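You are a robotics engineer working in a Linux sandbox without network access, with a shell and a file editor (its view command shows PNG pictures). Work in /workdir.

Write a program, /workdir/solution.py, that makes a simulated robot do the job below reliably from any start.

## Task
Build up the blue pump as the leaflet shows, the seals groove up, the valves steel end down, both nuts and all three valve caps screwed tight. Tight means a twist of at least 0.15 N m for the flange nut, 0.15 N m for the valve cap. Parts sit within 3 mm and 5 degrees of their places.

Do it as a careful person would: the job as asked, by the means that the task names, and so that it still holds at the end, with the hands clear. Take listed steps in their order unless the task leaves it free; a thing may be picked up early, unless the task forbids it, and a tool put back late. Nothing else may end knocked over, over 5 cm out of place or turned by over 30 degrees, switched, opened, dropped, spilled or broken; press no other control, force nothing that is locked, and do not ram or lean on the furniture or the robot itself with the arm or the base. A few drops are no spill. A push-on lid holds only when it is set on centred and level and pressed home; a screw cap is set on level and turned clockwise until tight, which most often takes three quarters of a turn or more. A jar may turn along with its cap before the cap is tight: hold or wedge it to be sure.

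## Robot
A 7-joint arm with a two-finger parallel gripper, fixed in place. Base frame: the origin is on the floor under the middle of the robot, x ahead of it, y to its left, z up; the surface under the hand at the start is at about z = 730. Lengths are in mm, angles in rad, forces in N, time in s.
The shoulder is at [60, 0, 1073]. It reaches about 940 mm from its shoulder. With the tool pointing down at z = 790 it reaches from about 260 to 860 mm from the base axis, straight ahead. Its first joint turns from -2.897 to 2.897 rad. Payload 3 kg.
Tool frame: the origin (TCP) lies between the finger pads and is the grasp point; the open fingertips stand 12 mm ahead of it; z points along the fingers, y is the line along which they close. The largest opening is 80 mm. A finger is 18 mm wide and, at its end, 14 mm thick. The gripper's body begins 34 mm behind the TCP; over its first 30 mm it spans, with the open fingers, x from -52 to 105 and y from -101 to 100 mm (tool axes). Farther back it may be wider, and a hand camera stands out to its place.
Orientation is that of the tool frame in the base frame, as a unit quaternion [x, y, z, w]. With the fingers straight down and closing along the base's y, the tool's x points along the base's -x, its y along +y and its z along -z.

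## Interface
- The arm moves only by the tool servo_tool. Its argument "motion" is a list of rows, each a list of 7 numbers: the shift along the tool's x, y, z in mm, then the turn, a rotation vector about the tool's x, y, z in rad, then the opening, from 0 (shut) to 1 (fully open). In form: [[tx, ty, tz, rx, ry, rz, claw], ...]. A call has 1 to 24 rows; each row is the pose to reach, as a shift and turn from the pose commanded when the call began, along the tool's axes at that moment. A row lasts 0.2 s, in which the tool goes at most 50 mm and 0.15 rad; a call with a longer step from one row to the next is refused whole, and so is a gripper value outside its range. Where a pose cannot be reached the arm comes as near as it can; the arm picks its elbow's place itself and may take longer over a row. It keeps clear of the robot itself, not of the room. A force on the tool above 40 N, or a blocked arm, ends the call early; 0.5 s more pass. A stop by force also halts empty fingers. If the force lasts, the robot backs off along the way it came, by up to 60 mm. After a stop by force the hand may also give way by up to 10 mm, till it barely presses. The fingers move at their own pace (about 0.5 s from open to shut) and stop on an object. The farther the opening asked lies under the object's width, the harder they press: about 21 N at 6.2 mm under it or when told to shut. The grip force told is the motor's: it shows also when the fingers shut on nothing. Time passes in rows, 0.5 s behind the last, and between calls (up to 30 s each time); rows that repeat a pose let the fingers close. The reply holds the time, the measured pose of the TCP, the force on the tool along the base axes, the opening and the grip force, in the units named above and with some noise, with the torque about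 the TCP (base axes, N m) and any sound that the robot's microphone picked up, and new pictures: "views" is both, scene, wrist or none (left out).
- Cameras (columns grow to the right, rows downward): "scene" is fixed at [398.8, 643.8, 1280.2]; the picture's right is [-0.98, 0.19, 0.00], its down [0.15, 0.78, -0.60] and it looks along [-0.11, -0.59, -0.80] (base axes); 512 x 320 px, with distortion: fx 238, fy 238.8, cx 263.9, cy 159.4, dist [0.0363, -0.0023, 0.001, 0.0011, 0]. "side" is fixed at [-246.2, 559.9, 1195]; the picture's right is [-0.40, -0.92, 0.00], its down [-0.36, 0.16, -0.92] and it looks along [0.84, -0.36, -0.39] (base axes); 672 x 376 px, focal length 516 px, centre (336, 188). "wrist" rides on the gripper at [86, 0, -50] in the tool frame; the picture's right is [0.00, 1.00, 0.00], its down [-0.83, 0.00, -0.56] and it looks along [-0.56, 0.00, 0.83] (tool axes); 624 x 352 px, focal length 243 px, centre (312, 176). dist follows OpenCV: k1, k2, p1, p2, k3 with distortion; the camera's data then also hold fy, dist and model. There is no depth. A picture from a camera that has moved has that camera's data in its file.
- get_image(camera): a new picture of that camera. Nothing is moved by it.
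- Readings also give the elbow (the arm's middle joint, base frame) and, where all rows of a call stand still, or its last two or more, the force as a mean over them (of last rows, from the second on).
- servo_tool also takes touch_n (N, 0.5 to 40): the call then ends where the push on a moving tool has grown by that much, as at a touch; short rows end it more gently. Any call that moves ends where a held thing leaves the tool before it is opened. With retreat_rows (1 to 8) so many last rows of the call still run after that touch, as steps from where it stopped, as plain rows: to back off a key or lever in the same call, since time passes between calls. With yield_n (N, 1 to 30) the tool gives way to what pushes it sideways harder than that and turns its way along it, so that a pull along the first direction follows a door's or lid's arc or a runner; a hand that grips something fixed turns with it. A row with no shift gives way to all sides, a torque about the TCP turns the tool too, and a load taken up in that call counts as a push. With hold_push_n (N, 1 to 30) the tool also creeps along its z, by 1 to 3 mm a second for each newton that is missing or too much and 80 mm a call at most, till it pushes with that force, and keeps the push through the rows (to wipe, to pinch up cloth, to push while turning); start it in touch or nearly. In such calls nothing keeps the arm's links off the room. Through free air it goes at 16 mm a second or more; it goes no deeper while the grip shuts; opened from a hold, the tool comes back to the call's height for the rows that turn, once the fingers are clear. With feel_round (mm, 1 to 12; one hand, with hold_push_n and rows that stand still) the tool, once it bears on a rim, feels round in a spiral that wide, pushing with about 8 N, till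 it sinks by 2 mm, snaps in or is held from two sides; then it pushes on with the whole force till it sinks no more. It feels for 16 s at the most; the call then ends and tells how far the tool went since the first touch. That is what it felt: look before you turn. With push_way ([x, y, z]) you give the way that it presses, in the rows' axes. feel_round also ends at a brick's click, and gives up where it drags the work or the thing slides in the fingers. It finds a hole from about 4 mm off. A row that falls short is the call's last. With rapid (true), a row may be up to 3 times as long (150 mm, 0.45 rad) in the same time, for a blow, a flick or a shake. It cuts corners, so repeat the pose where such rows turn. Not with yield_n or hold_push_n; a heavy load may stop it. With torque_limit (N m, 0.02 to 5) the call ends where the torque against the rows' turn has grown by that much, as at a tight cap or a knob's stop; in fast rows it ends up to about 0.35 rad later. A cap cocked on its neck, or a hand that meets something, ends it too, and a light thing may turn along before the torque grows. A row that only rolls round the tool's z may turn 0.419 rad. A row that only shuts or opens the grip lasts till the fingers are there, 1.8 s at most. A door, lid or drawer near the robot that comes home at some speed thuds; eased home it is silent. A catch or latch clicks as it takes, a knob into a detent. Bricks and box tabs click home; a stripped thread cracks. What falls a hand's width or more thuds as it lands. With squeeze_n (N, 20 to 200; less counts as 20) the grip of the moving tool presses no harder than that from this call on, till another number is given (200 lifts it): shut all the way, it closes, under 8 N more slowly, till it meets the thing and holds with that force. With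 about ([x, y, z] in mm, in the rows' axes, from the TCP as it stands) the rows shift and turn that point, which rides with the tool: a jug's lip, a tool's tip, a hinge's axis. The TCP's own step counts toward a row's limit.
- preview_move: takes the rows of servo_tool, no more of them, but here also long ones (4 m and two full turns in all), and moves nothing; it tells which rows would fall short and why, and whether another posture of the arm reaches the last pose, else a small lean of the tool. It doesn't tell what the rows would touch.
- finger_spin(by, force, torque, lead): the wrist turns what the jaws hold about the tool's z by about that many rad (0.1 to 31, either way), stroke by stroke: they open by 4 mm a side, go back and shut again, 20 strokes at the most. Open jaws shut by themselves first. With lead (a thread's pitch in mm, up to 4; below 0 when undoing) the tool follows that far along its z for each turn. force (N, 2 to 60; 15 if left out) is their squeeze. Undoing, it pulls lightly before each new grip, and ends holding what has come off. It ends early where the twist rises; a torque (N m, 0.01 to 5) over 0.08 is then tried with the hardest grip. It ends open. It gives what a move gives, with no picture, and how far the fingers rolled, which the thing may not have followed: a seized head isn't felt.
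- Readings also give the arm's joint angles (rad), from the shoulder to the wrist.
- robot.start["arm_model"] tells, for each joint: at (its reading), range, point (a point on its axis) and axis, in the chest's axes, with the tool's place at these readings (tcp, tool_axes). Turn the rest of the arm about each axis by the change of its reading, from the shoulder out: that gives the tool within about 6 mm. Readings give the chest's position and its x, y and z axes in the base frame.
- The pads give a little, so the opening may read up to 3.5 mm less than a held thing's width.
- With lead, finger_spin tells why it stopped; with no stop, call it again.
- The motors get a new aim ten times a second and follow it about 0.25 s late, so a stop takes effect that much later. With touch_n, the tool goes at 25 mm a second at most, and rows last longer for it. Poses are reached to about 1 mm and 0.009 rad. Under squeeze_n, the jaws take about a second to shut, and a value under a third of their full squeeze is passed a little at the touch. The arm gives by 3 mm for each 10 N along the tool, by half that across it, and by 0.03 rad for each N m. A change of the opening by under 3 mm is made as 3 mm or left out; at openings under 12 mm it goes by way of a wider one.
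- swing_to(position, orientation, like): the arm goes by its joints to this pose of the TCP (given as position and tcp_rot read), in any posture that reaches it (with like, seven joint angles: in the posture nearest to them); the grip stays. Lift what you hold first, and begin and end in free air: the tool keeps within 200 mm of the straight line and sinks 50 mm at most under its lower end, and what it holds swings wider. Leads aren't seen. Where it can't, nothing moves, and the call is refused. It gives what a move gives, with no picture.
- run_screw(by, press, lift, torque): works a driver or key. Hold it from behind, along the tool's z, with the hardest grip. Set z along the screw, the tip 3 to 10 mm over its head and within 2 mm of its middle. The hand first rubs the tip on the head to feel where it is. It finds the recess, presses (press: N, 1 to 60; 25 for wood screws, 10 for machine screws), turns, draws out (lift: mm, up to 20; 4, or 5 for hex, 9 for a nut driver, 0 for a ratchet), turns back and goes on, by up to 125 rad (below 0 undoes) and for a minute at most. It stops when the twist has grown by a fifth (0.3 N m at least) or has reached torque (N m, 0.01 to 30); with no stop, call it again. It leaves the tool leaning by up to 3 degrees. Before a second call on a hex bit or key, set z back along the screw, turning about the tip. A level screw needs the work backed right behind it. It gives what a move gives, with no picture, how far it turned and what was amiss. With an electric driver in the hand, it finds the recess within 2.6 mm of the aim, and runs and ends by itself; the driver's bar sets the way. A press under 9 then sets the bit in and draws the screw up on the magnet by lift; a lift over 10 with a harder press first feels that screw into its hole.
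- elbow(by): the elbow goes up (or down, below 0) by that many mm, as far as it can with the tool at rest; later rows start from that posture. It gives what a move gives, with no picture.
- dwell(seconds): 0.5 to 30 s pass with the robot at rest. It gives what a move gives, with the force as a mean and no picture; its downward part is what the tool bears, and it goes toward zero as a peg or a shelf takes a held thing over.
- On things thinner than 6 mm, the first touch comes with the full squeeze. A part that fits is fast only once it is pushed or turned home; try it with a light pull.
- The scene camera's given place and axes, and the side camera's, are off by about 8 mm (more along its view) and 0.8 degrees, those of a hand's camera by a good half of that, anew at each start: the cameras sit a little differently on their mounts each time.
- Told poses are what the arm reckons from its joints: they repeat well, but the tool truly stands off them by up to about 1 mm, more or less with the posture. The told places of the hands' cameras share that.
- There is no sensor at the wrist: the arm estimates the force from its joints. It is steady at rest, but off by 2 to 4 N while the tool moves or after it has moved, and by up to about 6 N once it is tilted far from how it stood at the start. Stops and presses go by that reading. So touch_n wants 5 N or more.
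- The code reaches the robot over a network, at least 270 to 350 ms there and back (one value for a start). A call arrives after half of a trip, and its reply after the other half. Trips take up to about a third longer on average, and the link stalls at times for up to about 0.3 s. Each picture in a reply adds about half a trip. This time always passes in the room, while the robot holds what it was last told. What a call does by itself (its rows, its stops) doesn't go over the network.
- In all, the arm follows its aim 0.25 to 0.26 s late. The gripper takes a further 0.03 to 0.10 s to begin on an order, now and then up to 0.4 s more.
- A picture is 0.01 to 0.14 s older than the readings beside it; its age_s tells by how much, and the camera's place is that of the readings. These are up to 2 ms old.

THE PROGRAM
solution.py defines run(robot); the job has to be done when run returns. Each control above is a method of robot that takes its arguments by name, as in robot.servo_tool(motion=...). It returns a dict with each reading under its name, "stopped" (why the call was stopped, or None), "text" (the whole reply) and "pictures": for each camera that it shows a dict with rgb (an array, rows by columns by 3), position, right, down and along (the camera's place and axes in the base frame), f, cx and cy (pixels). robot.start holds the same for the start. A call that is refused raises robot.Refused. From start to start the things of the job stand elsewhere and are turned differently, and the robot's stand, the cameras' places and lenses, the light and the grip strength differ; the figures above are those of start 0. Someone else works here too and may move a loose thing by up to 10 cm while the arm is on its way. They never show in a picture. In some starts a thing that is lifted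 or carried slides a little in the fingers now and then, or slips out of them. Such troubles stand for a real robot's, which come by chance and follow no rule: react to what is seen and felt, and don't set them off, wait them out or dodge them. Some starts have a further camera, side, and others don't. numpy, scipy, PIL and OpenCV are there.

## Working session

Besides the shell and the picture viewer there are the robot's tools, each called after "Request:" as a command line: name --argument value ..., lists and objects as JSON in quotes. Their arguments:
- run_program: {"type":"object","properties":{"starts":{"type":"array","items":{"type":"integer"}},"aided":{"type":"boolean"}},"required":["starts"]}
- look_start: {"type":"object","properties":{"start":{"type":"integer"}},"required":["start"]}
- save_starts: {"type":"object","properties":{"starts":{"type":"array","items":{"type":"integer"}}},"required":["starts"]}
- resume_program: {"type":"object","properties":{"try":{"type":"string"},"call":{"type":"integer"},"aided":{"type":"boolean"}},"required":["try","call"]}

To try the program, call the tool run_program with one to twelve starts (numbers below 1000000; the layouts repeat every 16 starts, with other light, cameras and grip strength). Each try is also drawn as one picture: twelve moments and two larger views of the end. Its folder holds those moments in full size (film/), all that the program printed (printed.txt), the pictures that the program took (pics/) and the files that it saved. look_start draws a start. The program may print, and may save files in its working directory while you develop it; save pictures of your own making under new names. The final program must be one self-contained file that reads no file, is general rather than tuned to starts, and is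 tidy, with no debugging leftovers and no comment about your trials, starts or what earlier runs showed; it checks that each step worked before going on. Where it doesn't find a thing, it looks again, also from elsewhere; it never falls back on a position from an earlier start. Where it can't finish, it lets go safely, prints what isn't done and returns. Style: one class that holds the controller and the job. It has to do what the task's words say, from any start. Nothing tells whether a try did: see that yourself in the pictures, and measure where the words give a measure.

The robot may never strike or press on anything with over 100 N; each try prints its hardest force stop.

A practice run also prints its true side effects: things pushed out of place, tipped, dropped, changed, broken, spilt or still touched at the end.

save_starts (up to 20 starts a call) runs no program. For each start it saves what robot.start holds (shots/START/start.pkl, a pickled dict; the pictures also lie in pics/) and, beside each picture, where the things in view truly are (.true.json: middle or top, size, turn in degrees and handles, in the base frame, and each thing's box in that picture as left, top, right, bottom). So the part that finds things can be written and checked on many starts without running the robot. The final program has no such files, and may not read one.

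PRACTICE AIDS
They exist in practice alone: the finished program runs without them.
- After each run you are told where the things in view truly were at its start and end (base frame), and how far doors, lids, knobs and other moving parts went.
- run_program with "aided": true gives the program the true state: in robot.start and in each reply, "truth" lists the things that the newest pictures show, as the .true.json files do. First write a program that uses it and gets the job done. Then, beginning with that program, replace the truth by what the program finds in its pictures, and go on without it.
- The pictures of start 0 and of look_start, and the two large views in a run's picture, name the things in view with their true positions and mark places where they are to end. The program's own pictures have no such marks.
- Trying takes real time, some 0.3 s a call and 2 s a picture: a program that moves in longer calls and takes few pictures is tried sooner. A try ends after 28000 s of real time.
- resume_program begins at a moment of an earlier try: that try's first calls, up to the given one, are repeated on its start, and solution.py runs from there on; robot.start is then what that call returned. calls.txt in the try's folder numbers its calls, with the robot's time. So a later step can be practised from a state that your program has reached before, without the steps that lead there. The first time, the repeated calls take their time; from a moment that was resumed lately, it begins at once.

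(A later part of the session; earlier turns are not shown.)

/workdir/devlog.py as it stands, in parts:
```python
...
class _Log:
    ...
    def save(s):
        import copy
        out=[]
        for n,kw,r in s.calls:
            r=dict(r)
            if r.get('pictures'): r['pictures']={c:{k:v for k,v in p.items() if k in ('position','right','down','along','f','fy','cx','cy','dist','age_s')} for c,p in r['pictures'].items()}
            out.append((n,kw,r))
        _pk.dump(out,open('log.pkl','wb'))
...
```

Request:
run_program --starts '[165,166,167,168,169,170,171,172,173,174,175,176]'

```text
start 165: the program ran to its end; ended at 2055 s after 941 calls; force stops 0; side effects: none; picture: runs/068_start165/film.png
truly, at the start (base frame, mm): alloy pump head middle [490.0, -95.0, 755.0], turned -75.0 degrees; hollow dowel middle [468.0, 138.0, 736.0], turned -140.0 degrees; hollow dowel middle [404.0, -21.0, 736.0], turned -105.0 degrees; seal retainer middle [702.0, -211.0, 735.0], turned 141.0 degrees; cup seal middle [417.0, 94.0, 734.0], turned 138.0 degrees; cage valve middle [516.0, -381.0, 742.0], turned -74.0 degrees; seal retainer middle [397.0, 34.0, 735.0], turned -119.0 degrees; cup seal middle [678.0, -88.0, 734.0], turned 15.0 degrees; cage valve middle [582.0, -378.0, 742.0], turned -93.0 degrees; seal retainer middle [557.0, 105.0, 735.0], turned -111.0 degrees; cup seal middle [649.0, -7.0, 734.0], turned -89.0 degrees; cage valve middle [533.0, -344.0, 742.0], turned 151.0 degrees; flange nut middle [682.0, -286.0, 737.0], turned -27.0 degrees; flange nut middle [697.0, -382.0, 737.0], turned 79.0 degrees; valve cap middle [416.0, -366.0, 739.0], turned 51.0 degrees; valve cap middle [639.0, -386.0, 739.0], turned -73.0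 degrees
truly, at the end (base frame, mm): alloy pump head middle [596.0, -170.0, 818.0], turned -90.0 degrees; hollow dowel middle [595.0, -78.0, 800.0], turned -149.0 degrees; hollow dowel middle [596.0, -262.0, 800.0], turned 15.0 degrees; seal retainer middle [595.0, -120.0, 799.0], turned 71.0 degrees; cup seal middle [595.0, -220.0, 808.0], turned 165.0 degrees; cage valve middle [596.0, -220.0, 839.0], turned -24.0 degrees; seal retainer middle [595.0, -170.0, 799.0], turned -134.0 degrees; cup seal middle [595.0, -120.0, 808.0], turned -53.0 degrees; cage valve middle [596.0, -120.0, 839.0], turned -38.0 degrees; seal retainer middle [595.0, -220.0, 799.0], turned -91.0 degrees; cup seal middle [595.0, -170.0, 808.0], turned -89.0 degrees; cage valve middle [596.0, -170.0, 839.0], turned -128.0 degrees; flange nut middle [595.0, -78.0, 850.0], turned -105.0 degrees; flange nut middle [595.0, -262.0, 850.0], turned 121.0 degrees; valve cap middle [596.0, -220.0, 848.0], turned 151.0 degrees; valve cap middle [596.0, -170.0, 848.0], turned -30.0 degrees

start 166: the program ran to its end; ended at 2382 s after 1127 calls; force stops 0; side effects: none; picture: runs/068_start166/film.png
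truly, at the start (base frame, mm): alloy pump head middle [430.0, -301.0, 755.0], turned -137.0 degrees; hollow dowel middle [672.0, -352.0, 736.0], turned 158.0 degrees; hollow dowel middle [611.0, -365.0, 736.0], turned 168.0 degrees; seal retainer middle [380.0, -243.0, 735.0], turned 56.0 degrees; cup seal middle [579.0, -279.0, 734.0], turned 130.0 degrees; cage valve middle [288.0, -395.0, 742.0], turned -103.0 degrees; seal retainer middle [169.0, -440.0, 735.0], turned 126.0 degrees; cup seal middle [593.0, -513.0, 734.0], turned -82.0 degrees; cage valve middle [297.0, -628.0, 742.0], turned -118.0 degrees; seal retainer middle [532.0, -559.0, 735.0], turned -113.0 degrees; cup seal middle [720.0, -455.0, 734.0], turned 108.0 degrees; cage valve middle [432.0, -646.0, 742.0], turned -75.0 degrees; flange nut middle [235.0, -601.0, 737.0], turned -84.0 degrees; flange nut middle [332.0, -692.0, 737.0], turned 110.0 degrees; valve cap middle [295.0, -477.0, 739.0], turned -98.0 degrees; valve cap middle [195.0, -553.0, 739.0], turned -134.0 degrees
truly, at the end (base frame, mm): alloy pump head middle [442.0, -470.0, 818.0], turned -135.0 degrees; hollow dowel middle [377.0, -535.0, 800.0], turned -173.0 degrees; hollow dowel middle [507.0, -405.0, 800.0], turned -131.0 degrees; seal retainer middle [442.0, -470.0, 799.0], turned 141.0 degrees; cup seal middle [406.0, -505.0, 808.0], turned 164.0 degrees; cage valve middle [406.0, -505.0, 839.0], turned -43.0 degrees; seal retainer middle [406.0, -505.0, 799.0], turned -157.0 degrees; cup seal middle [442.0, -470.0, 808.0], turned 39.0 degrees; cage valve middle [478.0, -434.0, 839.0], turned -88.0 degrees; seal retainer middle [477.0, -435.0, 799.0], turned -8.0 degrees; cup seal middle [477.0, -435.0, 808.0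], turned -142.0 degrees; cage valve middle [442.0, -470.0, 839.0], turned -10.0 degrees; flange nut middle [507.0, -405.0, 850.0], turned 149.0 degrees; flange nut middle [377.0, -535.0, 850.0], turned 90.0 degrees; valve cap middle [442.0, -470.0, 848.0], turned -15.0 degrees; valve cap middle [407.0, -505.0, 848.0], turned -76.0 degrees

start 167: the program ran to its end; ended at 1845 s after 850 calls; force stops 0; side effects: none; picture: runs/068_start167/film.png
truly, at the start (base frame, mm): alloy pump head middle [366.0, -81.0, 755.0], turned -101.0 degrees; hollow dowel middle [657.0, -182.0, 736.0], turned -29.0 degrees; hollow dowel middle [479.0, 179.0, 736.0], turned 80.0 degrees; seal retainer middle [368.0, 172.0, 735.0], turned -3.0 degrees; cup seal middle [429.0, 161.0, 734.0], turned -139.0 degrees; cage valve middle [339.0, -262.0, 742.0], turned 15.0 degrees; seal retainer middle [312.0, 165.0, 735.0], turned 145.0 degrees; cup seal middle [594.0, -133.0, 734.0], turned -108.0 degrees; cage valve middle [490.0, -262.0, 742.0], turned 50.0 degrees; seal retainer middle [505.0, 103.0, 735.0], turned 130.0 degrees; cup seal middle [597.0, 229.0, 734.0], turned 106.0 degrees; cage valve middle [579.0, -84.0, 742.0], turned 38.0 degrees; flange nut middle [539.0, -340.0, 737.0], turned 16.0 degrees; flange nut middle [651.0, -126.0, 737.0], turned -61.0 degrees; valve cap middle [284.0, -113.0, 739.0], turned -77.0 degrees; valve cap middle [391.0, -308.0, 739.0], turned -57.0 degrees
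truly, at the end (base frame, mm): alloy pump head middle [496.0, -70.0, 818.0], turned -90.0 degrees; hollow dowel middle [495.0, 22.0, 800.0], turned 45.0 degrees; hollow dowel middle [495.0, -162.0, 800.0], turned 120.0 degrees; seal retainer middle [495.0, -120.0, 799.0], turned 52.0 degrees; cup seal middle [495.0, -120.0, 808.0], turned -121.0 degrees; cage valve middle [496.0, -120.0, 839.0], turned 105.0 degrees; seal retainer middle [495.0, -70.0, 799.0], turned 153.0 degrees; cup seal middle [495.0, -20.0, 808.0], turned -173.0 degrees; cage valve middle [496.0, -70.0, 839.0], turned 96.0 degrees; seal retainer middle [495.0, -20.0, 799.0], turned -74.0 degrees; cup seal middle [495.0, -70.0, 808.0], turned 114.0 degrees; flange nut middle [495.0, 22.0, 850.0], turned -167.0 degrees; flange nut middle [495.0, -162.0, 850.0], turned 13.0 degrees; valve cap middle [496.0, -20.0, 848.0], turned 31.0 degrees; valve cap middle [496.0, -120.0, 848.0], turned 31.0 degrees; valve cap middle [496.0, -70.0, 848.0], turned 31.0 degrees

start 168: the program ran to its end; ended at 2273 s after 1047 calls; force stops 0; side effects: none; picture: runs/068_start168/film.png
truly, at the start (base frame, mm): alloy pump head middle [316.0, 345.0, 755.0], turned -66.0 degrees; hollow dowel middle [473.0, 531.0, 736.0], turned 74.0 degrees; hollow dowel middle [379.0, 600.0, 736.0], turned -83.0 degrees; seal retainer middle [296.0, 558.0, 735.0], turned 2.0 degrees; cup seal middle [280.0, 242.0, 734.0], turned 20.0 degrees; cage valve middle [456.0, 194.0, 742.0], turned -56.0 degrees; seal retainer middle [177.0, 463.0, 735.0], turned -155.0 degrees; cup seal middle [541.0, 493.0, 734.0], turned -45.0 degrees; cage valve middle [411.0, 253.0, 742.0], turned -133.0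 degrees; seal retainer middle [108.0, 493.0, 735.0], turned -161.0 degrees; cup seal middle [413.0, 540.0, 734.0], turned 3.0 degrees; cage valve middle [580.0, 371.0, 742.0], turned 137.0 degrees; flange nut middle [579.0, 441.0, 737.0], turned -172.0 degrees; flange nut middle [548.0, 263.0, 737.0], turned -146.0 degrees; valve cap middle [419.0, 162.0, 739.0], turned -64.0 degrees; valve cap middle [457.0, 286.0, 739.0], turned -104.0 degrees
truly, at the end (base frame, mm): alloy pump head middle [436.0, 407.0, 818.0], turned -45.0 degrees; hollow dowel middle [370.0, 472.0, 800.0], turned 139.0 degrees; hollow dowel middle [500.0, 341.0, 800.0], turned -10.0 degrees; seal retainer middle [400.0, 442.0, 799.0], turned 36.0 degrees; cup seal middle [471.0, 371.0, 808.0], turned 103.0 degrees; cage valve middle [471.0, 372.0, 839.0], turned 9.0 degrees; seal retainer middle [470.0, 371.0, 799.0], turned -140.0 degrees; cup seal middle [435.0, 406.0, 808.0], turned 40.0 degrees; seal retainer middle [435.0, 406.0, 799.0], turned -157.0 degrees; cup seal middle [400.0, 442.0, 808.0], turned 104.0 degrees; flange nut middle [370.0, 472.0, 850.0], turned -135.0 degrees; flange nut middle [500.0, 342.0, 850.0], turned -117.0 degrees; valve cap middle [436.0, 407.0, 848.0], turned 15.0 degrees; valve cap middle [400.0, 442.0, 848.0], turned 14.0 degrees; valve cap middle [471.0, 371.0, 848.0], turned -165.0 degrees; leaflet middle [602.0, 628.0, 863.0], turned -44.0 degrees

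start 169: the program ran to its end; ended at 2078 s after 1016 calls; force stops 0; side effects: none; picture: runs/068_start169/film.png
truly, at the start (base frame, mm): alloy pump head middle [304.0, 409.0, 755.0], turned -175.0 degrees; hollow dowel middle [84.0, 612.0, 736.0], turned -134.0 degrees; hollow dowel middle [80.0, 512.0, 736.0], turned -94.0 degrees; seal retainer middle [161.0, 442.0, 735.0], turned 177.0 degrees; cup seal middle [128.0, 366.0, 734.0], turned 111.0 degrees; cage valve middle [521.0, 496.0, 742.0], turned 13.0 degrees; seal retainer middle [282.0, 477.0, 735.0], turned -177.0 degrees; cup seal middle [120.0, 543.0, 734.0], turned -1.0 degrees; cage valve middle [507.0, 441.0, 742.0], turned 64.0 degrees; seal retainer middle [358.0, 655.0, 735.0], turned -93.0 degrees; cup seal middle [224.0, 685.0, 734.0], turned -109.0 degrees; cage valve middle [415.0, 643.0, 742.0], turned -107.0 degrees; flange nut middle [464.0, 629.0, 737.0], turned 132.0 degrees; flange nut middle [304.0, 657.0, 737.0], turned 124.0 degrees; valve cap middle [582.0, 451.0, 739.0], turned -62.0 degrees; valve cap middle [426.0, 472.0, 739.0], turned 18.0 degrees
truly, at the end (base frame, mm): alloy pump head middle [320.0, 545.0, 818.0], turned 180.0 degrees; hollow dowel middle [412.0, 545.0, 800.0], turned -89.0 degrees; hollow dowel middle [228.0, 545.0, 800.0], turned -98.0 degrees; seal retainer middle [370.0, 545.0, 799.0], turned 177.0 degrees; cup seal middle [370.0, 545.0, 808.0], turned 175.0 degrees; cage valve middle [319.0, 545.0, 839.0], turned 64.0 degrees; seal retainer middle [270.0, 545.0, 799.0], turned -93.0 degrees; cup seal middle [320.0, 545.0, 808.0], turned 52.0 degrees; cage valve middle [369.0, 545.0, 839.0], turned 154.0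 degrees; seal retainer middle [320.0, 545.0, 799.0], turned -148.0 degrees; cup seal middle [270.0, 545.0, 808.0], turned -53.0 degrees; cage valve middle [270.0, 545.0, 839.0], turned -152.0 degrees; flange nut middle [412.0, 545.0, 850.0], turned -76.0 degrees; flange nut middle [228.0, 545.0, 850.0], turned 44.0 degrees; valve cap middle [320.0, 545.0, 848.0], turned 120.0 degrees; valve cap middle [270.0, 545.0, 848.0], turned 119.0 degrees

start 170: the program ran to its end; ended at 2747 s after 1325 calls; force stops 0; side effects: none; picture: runs/068_start170/film.png
truly, at the start (base frame, mm): alloy pump head middle [446.0, -134.0, 755.0], turned -95.0 degrees; hollow dowel middle [455.0, 92.0, 736.0], turned 12.0 degrees; hollow dowel middle [373.0, -117.0, 736.0], turned -102.0 degrees; seal retainer middle [374.0, -203.0, 735.0], turned -5.0 degrees; cup seal middle [376.0, -9.0, 734.0], turned 70.0 degrees; cage valve middle [434.0, -311.0, 742.0], turned -93.0 degrees; seal retainer middle [627.0, -257.0, 735.0], turned 148.0 degrees; cup seal middle [665.0, -75.0, 734.0], turned 161.0 degrees; cage valve middle [508.0, -319.0, 742.0], turned -30.0 degrees; seal retainer middle [661.0, -135.0, 735.0], turned -41.0 degrees; cup seal middle [654.0, -19.0, 734.0], turned -177.0 degrees; cage valve middle [650.0, -309.0, 742.0], turned -75.0 degrees; flange nut middle [654.0, -197.0, 737.0], turned -175.0 degrees; flange nut middle [744.0, -459.0, 737.0], turned -17.0 degrees; valve cap middle [354.0, -398.0, 739.0], turned -8.0 degrees; valve cap middle [415.0, -425.0, 739.0], turned -95.0 degrees
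truly, at the end (base frame, mm): alloy pump head middle [545.0, -170.0, 818.0], turned -90.0 degrees; hollow dowel middle [545.0, -262.0, 800.0], turned 42.0 degrees; hollow dowel middle [545.0, -78.0, 800.0], turned -14.0 degrees; seal retainer middle [545.0, -220.0, 799.0], turned 85.0 degrees; cup seal middle [545.0, -170.0, 808.0], turned 156.0 degrees; cage valve middle [545.0, -220.0, 839.0], turned -8.0 degrees; seal retainer middle [545.0, -120.0, 799.0], turned 81.0 degrees; cup seal middle [545.0, -120.0, 808.0], turned -153.0 degrees; cage valve middle [545.0, -120.0, 839.0], turned -31.0 degrees; seal retainer middle [545.0, -170.0, 799.0], turned -150.0 degrees; cup seal middle [545.0, -220.0, 808.0], turned -152.0 degrees; cage valve middle [545.0, -170.0, 839.0], turned -6.0 degrees; flange nut middle [545.0, -262.0, 850.0], turned 77.0 degrees; flange nut middle [545.0, -78.0, 850.0], turned -62.0 degrees; valve cap middle [545.0, -220.0, 848.0], turned 91.0 degrees; valve cap middle [545.0, -120.0, 848.0], turned 31.0 degrees

start 171: the program ran to its end; ended at 2008 s after 903 calls; force stops 0; side effects: none; picture: runs/068_start171/film.png
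truly, at the start (base frame, mm): alloy pump head middle [335.0, 267.0, 755.0], turned 159.0 degrees; hollow dowel middle [322.0, 625.0, 736.0], turned -156.0 degrees; hollow dowel middle [535.0, 475.0, 736.0], turned -163.0 degrees; seal retainer middle [193.0, 491.0, 735.0], turned -11.0 degrees; cup seal middle [187.0, 374.0, 734.0], turned 149.0 degrees; cage valve middle [518.0, 182.0, 742.0], turned -27.0 degrees; seal retainer middle [499.0, 548.0, 735.0], turned -31.0 degrees; cup seal middle [360.0, 519.0, 734.0], turned -79.0 degrees; cage valve middle [482.0, 204.0, 742.0], turned -36.0 degrees; seal retainer middle [285.0, 467.0, 735.0], turned -2.0 degrees; cup seal middle [584.0, 406.0, 734.0], turned -133.0 degrees; cage valve middle [705.0, 367.0, 742.0], turned -95.0 degrees; flange nut middle [736.0, 246.0, 737.0], turned 140.0 degrees; flange nut middle [646.0, 422.0, 737.0], turned 94.0 degrees; valve cap middle [629.0, 76.0, 739.0], turned -75.0 degrees; valve cap middle [562.0, 148.0, 739.0], turned 169.0 degrees
truly, at the end (base frame, mm): alloy pump head middle [470.0, 371.0, 818.0], turned 135.0 degrees; hollow dowel middle [536.0, 307.0, 800.0], turned -138.0 degrees; hollow dowel middle [405.0, 436.0, 800.0], turned 131.0 degrees; seal retainer middle [506.0, 336.0, 799.0], turned -1.0 degrees; cup seal middle [506.0, 336.0, 808.0], turned 172.0 degrees; cage valve middle [471.0, 371.0, 839.0], turned -17.0 degrees; seal retainer middle [435.0, 407.0, 799.0], turned 35.0 degrees; cup seal middle [470.0, 371.0, 808.0], turned -101.0 degrees; seal retainer middle [470.0, 371.0, 799.0], turned 18.0 degrees; cage valve middle [506.0, 336.0, 839.0], turned -33.0 degrees; flange nut middle [405.0, 436.0, 850.0], turned -59.0 degrees; flange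 nut middle [535.0, 306.0, 850.0], turned -179.0 degrees; valve cap middle [435.0, 406.0, 848.0], turned 74.0 degrees; valve cap middle [506.0, 336.0, 848.0], turned -106.0 degrees; valve cap middle [470.0, 371.0, 848.0], turned -106.0 degrees; leaflet middle [679.0, 589.0, 863.0], turned -42.0 degrees

start 172: the program ran to its end; ended at 2734 s after 1377 calls; force stops 0; side effects: none; picture: runs/068_start172/film.png
truly, at the start (base frame, mm): alloy pump head middle [360.0, 151.0, 755.0], turned -65.0 degrees; hollow dowel middle [294.0, 522.0, 736.0], turned 141.0 degrees; hollow dowel middle [215.0, 401.0, 736.0], turned -180.0 degrees; seal retainer middle [329.0, 342.0, 735.0], turned 34.0 degrees; cup seal middle [282.0, 312.0, 734.0], turned -100.0 degrees; cage valve middle [486.0, 72.0, 742.0], turned -56.0 degrees; seal retainer middle [268.0, 422.0, 735.0], turned 169.0 degrees; cup seal middle [366.0, 551.0, 734.0], turned 82.0 degrees; cage valve middle [529.0, 142.0, 742.0], turned -6.0 degrees; seal retainer middle [423.0, 233.0, 735.0], turned 141.0 degrees; cup seal middle [513.0, 381.0, 734.0], turned 53.0 degrees; cage valve middle [662.0, 300.0, 742.0], turned -29.0 degrees; flange nut middle [589.0, 372.0, 737.0], turned 178.0 degrees; flange nut middle [763.0, 170.0, 737.0], turned 101.0 degrees; valve cap middle [609.0, -4.0, 739.0], turned -133.0 degrees; valve cap middle [591.0, 55.0, 739.0], turned -32.0 degrees
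truly, at the end (base frame, mm): alloy pump head middle [471.0, 301.0, 818.0], turned -45.0 degrees; hollow dowel middle [536.0, 235.0, 800.0], turned 139.0 degrees; hollow dowel middle [406.0, 365.0, 800.0], turned 150.0 degrees; seal retainer middle [471.0, 300.0, 799.0], turned 124.0 degrees; cup seal middle [506.0, 265.0, 808.0], turned -16.0 degrees; cage valve middle [506.0, 265.0, 839.0], turned 32.0 degrees; seal retainer middle [506.0, 265.0, 799.0], turned -178.0 degrees; cup seal middle [435.0, 336.0, 808.0], turned -73.0 degrees; cage valve middle [471.0, 301.0, 839.0], turned 75.0 degrees; seal retainer middle [435.0, 336.0, 799.0], turned -133.0 degrees; cup seal middle [471.0, 300.0, 808.0], turned -22.0 degrees; cage valve middle [435.0, 336.0, 839.0], turned 55.0 degrees; flange nut middle [405.0, 366.0, 850.0], turned -61.0 degrees; flange nut middle [535.0, 235.0, 850.0], turned 1.0 degrees; valve cap middle [435.0, 336.0, 848.0], turned 73.0 degrees; valve cap middle [506.0, 265.0, 848.0], turned 136.0 degrees

start 173: the program ran to its end; ended at 1845 s after 998 calls; force stops 0; side effects: none; picture: runs/068_start173/film.png
truly, at the start (base frame, mm): alloy pump head middle [326.0, 271.0, 755.0], turned -42.0 degrees; hollow dowel middle [544.0, 312.0, 736.0], turned 15.0 degrees; hollow dowel middle [318.0, 363.0, 736.0], turned -180.0 degrees; seal retainer middle [157.0, 407.0, 735.0], turned -63.0 degrees; cup seal middle [54.0, 439.0, 734.0], turned -47.0 degrees; cage valve middle [502.0, 150.0, 742.0], turned -15.0 degrees; seal retainer middle [319.0, 675.0, 735.0], turned 178.0 degrees; cup seal middle [288.0, 623.0, 734.0], turned 138.0 degrees; cage valve middle [490.0, 223.0, 742.0], turned -20.0 degrees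; seal retainer middle [258.0, 471.0, 735.0], turned 151.0 degrees; cup seal middle [412.0, 578.0, 734.0], turned 106.0 degrees; cage valve middle [551.0, 233.0, 742.0], turned -4.0 degrees; flange nut middle [538.0, 99.0, 737.0], turned 40.0 degrees; flange nut middle [598.0, 369.0, 737.0], turned -28.0 degrees; valve cap middle [347.0, 149.0, 739.0], turned -122.0 degrees; valve cap middle [587.0, 199.0, 739.0], turned 43.0 degrees
truly, at the end (base frame, mm): alloy pump head middle [420.0, 157.0, 755.0], turned -45.0 degrees; hollow dowel middle [181.0, 239.0, 737.0], turned -156.0 degrees; seal retainer middle [157.0, 407.0, 735.0], turned -63.0 degrees; cup seal middle [54.0, 439.0, 734.0], turned -47.0 degrees; cage valve middle [502.0, 150.0, 742.0], turned -15.0 degrees; seal retainer middle [319.0, 675.0, 735.0], turned 178.0 degrees; cup seal middle [288.0, 623.0, 734.0], turned 138.0 degrees; cage valve middle [490.0, 223.0, 742.0], turned -20.0 degrees; seal retainer middle [258.0, 471.0, 735.0], turned 151.0 degrees; cup seal middle [412.0, 578.0, 734.0], turned 106.0 degrees; cage valve middle [551.0, 233.0, 742.0], turned -4.0 degrees; flange nut middle [538.0, 99.0, 737.0], turned 40.0 degrees; flange nut middle [598.0, 369.0, 737.0], turned -28.0 degrees; valve cap middle [347.0, 149.0, 739.0], turned -122.0 degrees; valve cap middle [587.0, 199.0, 739.0], turned 43.0 degrees; valve cap middle [416.0, 477.0, 739.0], turned -91.0 degrees
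Stopped, since no dowel could be picked up. Not fitted: 1 x dowel, 3 x retainer, 3 x seal, 1 x head, 2 x nut, 3 x valve, 3 x cap.

start 174: the program ran to its end; ended at 2018 s after 906 calls; force stops 0; side effects: none; picture: runs/068_start174/film.png
truly, at the start (base frame, mm): alloy pump head middle [445.0, 205.0, 755.0], turned -45.0 degrees; hollow dowel middle [603.0, 374.0, 736.0], turned 62.0 degrees; hollow dowel middle [334.0, 477.0, 736.0], turned -135.0 degrees; seal retainer middle [361.0, 381.0, 735.0], turned -48.0 degrees; cup seal middle [248.0, 301.0, 734.0], turned 125.0 degrees; cage valve middle [638.0, 18.0, 742.0], turned -45.0 degrees; seal retainer middle [348.0, 216.0, 735.0], turned -31.0 degrees; cup seal middle [476.0, 459.0, 734.0], turned 159.0 degrees; cage valve middle [702.0, 145.0, 742.0], turned 29.0 degrees; seal retainer middle [224.0, 388.0, 735.0], turned -3.0 degrees; cup seal middle [651.0, 345.0, 734.0], turned -39.0 degrees; cage valve middle [677.0, 217.0, 742.0], turned -44.0 degrees; flange nut middle [776.0, 186.0, 737.0], turned -93.0 degrees; flange nut middle [869.0, 238.0, 737.0], turned 32.0 degrees; valve cap middle [425.0, 118.0, 739.0], turned 58.0 degrees; valve cap middle [643.0, 189.0, 739.0], turned 108.0 degrees
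truly, at the end (base frame, mm): alloy pump head middle [541.0, 301.0, 818.0], turned -45.0 degrees; hollow dowel middle [476.0, 366.0, 800.0], turned -13.0 degrees; hollow dowel middle [606.0, 235.0, 800.0], turned -110.0 degrees; seal retainer middle [541.0, 301.0, 799.0], turned -39.0 degrees; cup seal middle [576.0, 265.0, 808.0], turned 163.0 degrees; cage valve middle [541.0, 301.0, 839.0], turned 100.0 degrees; seal retainer middle [506.0, 336.0, 799.0], turned 59.0 degrees; cup seal middle [541.0, 301.0, 808.0], turned 169.0 degrees; cage valve middle [576.0, 265.0, 839.0], turned 84.0 degrees; seal retainer middle [576.0, 265.0, 799.0], turned 22.0 degrees; cup seal middle [505.0, 336.0, 808.0], turned -106.0 degrees; flange nut middle [476.0, 366.0, 850.0], turned -123.0 degrees; valve cap middle [576.0, 265.0, 848.0], turned 135.0 degrees; valve cap middle [506.0, 336.0, 848.0], turned -165.0 degrees; valve cap middle [541.0, 301.0, 848.0], turned -44.0 degrees; leaflet middle [737.0, 542.0, 863.0], turned -44.0 degrees

start 175: the program ran to its end; ended at 2041 s after 910 calls; force stops 1, the hardest at 40 N; side effects: none; picture: runs/068_start175/film.png
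truly, at the start (base frame, mm): alloy pump head middle [421.0, 313.0, 755.0], turned 130.0 degrees; hollow dowel middle [514.0, 299.0, 736.0], turned -142.0 degrees; hollow dowel middle [529.0, 511.0, 736.0], turned 84.0 degrees; seal retainer middle [393.0, 664.0, 735.0], turned 101.0 degrees; cup seal middle [326.0, 445.0, 734.0], turned 34.0 degrees; cage valve middle [580.0, 170.0, 742.0], turned -64.0 degrees; seal retainer middle [581.0, 460.0, 735.0], turned -118.0 degrees; cup seal middle [308.0, 334.0, 734.0], turned -60.0 degrees; cage valve middle [605.0, 202.0, 742.0], turned -13.0 degrees; seal retainer middle [423.0, 517.0, 735.0], turned -89.0 degrees; cup seal middle [271.0, 482.0, 734.0], turned -174.0 degrees; cage valve middle [554.0, 224.0, 742.0], turned 36.0 degrees; flange nut middle [472.0, 564.0, 737.0], turned 138.0 degrees; flange nut middle [727.0, 223.0, 737.0], turned 66.0 degrees; valve cap middle [419.0, 205.0, 739.0], turned -23.0 degrees; valve cap middle [507.0, 189.0, 739.0], turned -76.0 degrees
truly, at the end (base frame, mm): alloy pump head middle [541.0, 372.0, 818.0], turned 135.0 degrees; hollow dowel middle [476.0, 437.0, 800.0], turned -54.0 degrees; hollow dowel middle [606.0, 307.0, 800.0], turned 179.0 degrees; seal retainer middle [541.0, 372.0, 799.0], turned 112.0 degrees; cup seal middle [541.0, 371.0, 808.0], turned 72.0 degrees; cage valve middle [576.0, 337.0, 839.0], turned 6.0 degrees; seal retainer middle [505.0, 407.0, 799.0], turned -49.0 degrees; cup seal middle [505.0, 407.0, 808.0], turned 28.0 degrees; cage valve middle [541.0, 372.0, 839.0], turned 18.0 degrees; seal retainer middle [576.0, 336.0, 799.0], turned -38.0 degrees; cup seal middle [576.0, 336.0, 808.0], turned -149.0 degrees; cage valve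 middle [505.0, 407.0, 839.0], turned 91.0 degrees; flange nut middle [476.0, 436.0, 850.0], turned 179.0 degrees; flange nut middle [606.0, 306.0, 850.0], turned -179.0 degrees; valve cap middle [576.0, 337.0, 848.0], turned 16.0 degrees; valve cap middle [541.0, 372.0, 848.0], turned 16.0 degrees

start 176: the program ran to its end; ended at 2226 s after 1055 calls; force stops 0; side effects: none; picture: runs/068_start176/film.png
truly, at the start (base frame, mm): alloy pump head middle [457.0, 164.0, 755.0], turned -46.0 degrees; hollow dowel middle [700.0, 425.0, 736.0], turned 68.0 degrees; hollow dowel middle [496.0, 572.0, 736.0], turned 25.0 degrees; seal retainer middle [376.0, 527.0, 735.0], turned 139.0 degrees; cup seal middle [410.0, 332.0, 734.0], turned 84.0 degrees; cage valve middle [583.0, 69.0, 742.0], turned 85.0 degrees; seal retainer middle [649.0, 455.0, 735.0], turned -154.0 degrees; cup seal middle [449.0, 431.0, 734.0], turned -127.0 degrees; cage valve middle [576.0, 180.0, 742.0], turned -40.0 degrees; seal retainer middle [467.0, 278.0, 735.0], turned -30.0 degrees; cup seal middle [534.0, 522.0, 734.0], turned -101.0 degrees; cage valve middle [717.0, 342.0, 742.0], turned 15.0 degrees; flange nut middle [750.0, 303.0, 737.0], turned 44.0 degrees; flange nut middle [771.0, 248.0, 737.0], turned -51.0 degrees; valve cap middle [613.0, 14.0, 739.0], turned 90.0 degrees; valve cap middle [689.0, 112.0, 739.0], turned -22.0 degrees
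truly, at the end (base frame, mm): alloy pump head middle [577.0, 336.0, 818.0], turned -45.0 degrees; hollow dowel middle [512.0, 401.0, 800.0], turned 131.0 degrees; hollow dowel middle [642.0, 271.0, 800.0], turned 77.0 degrees; seal retainer middle [577.0, 336.0, 799.0], turned 154.0 degrees; cup seal middle [612.0, 300.0, 808.0], turned 76.0 degrees; seal retainer middle [541.0, 371.0, 799.0], turned -99.0 degrees; cup seal middle [541.0, 371.0, 808.0], turned -119.0 degrees; cage valve middle [612.0, 301.0, 839.0], turned 32.0 degrees; seal retainer middle [612.0, 300.0, 799.0], turned 41.0 degrees; cup seal middle [576.0, 336.0, 808.0], turned -22.0 degrees; cage valve middle [542.0, 371.0, 839.0], turned -30.0 degrees; flange nut middle [511.0, 401.0, 850.0], turned -1.0 degrees; valve cap middle [577.0, 336.0, 848.0], turned 136.0 degrees; valve cap middle [612.0, 300.0, 848.0], turned 76.0 degrees; valve cap middle [542.0, 371.0, 848.0], turned -44.0 degrees; leaflet middle [775.0, 550.0, 863.0], turned -41.0 degrees
```

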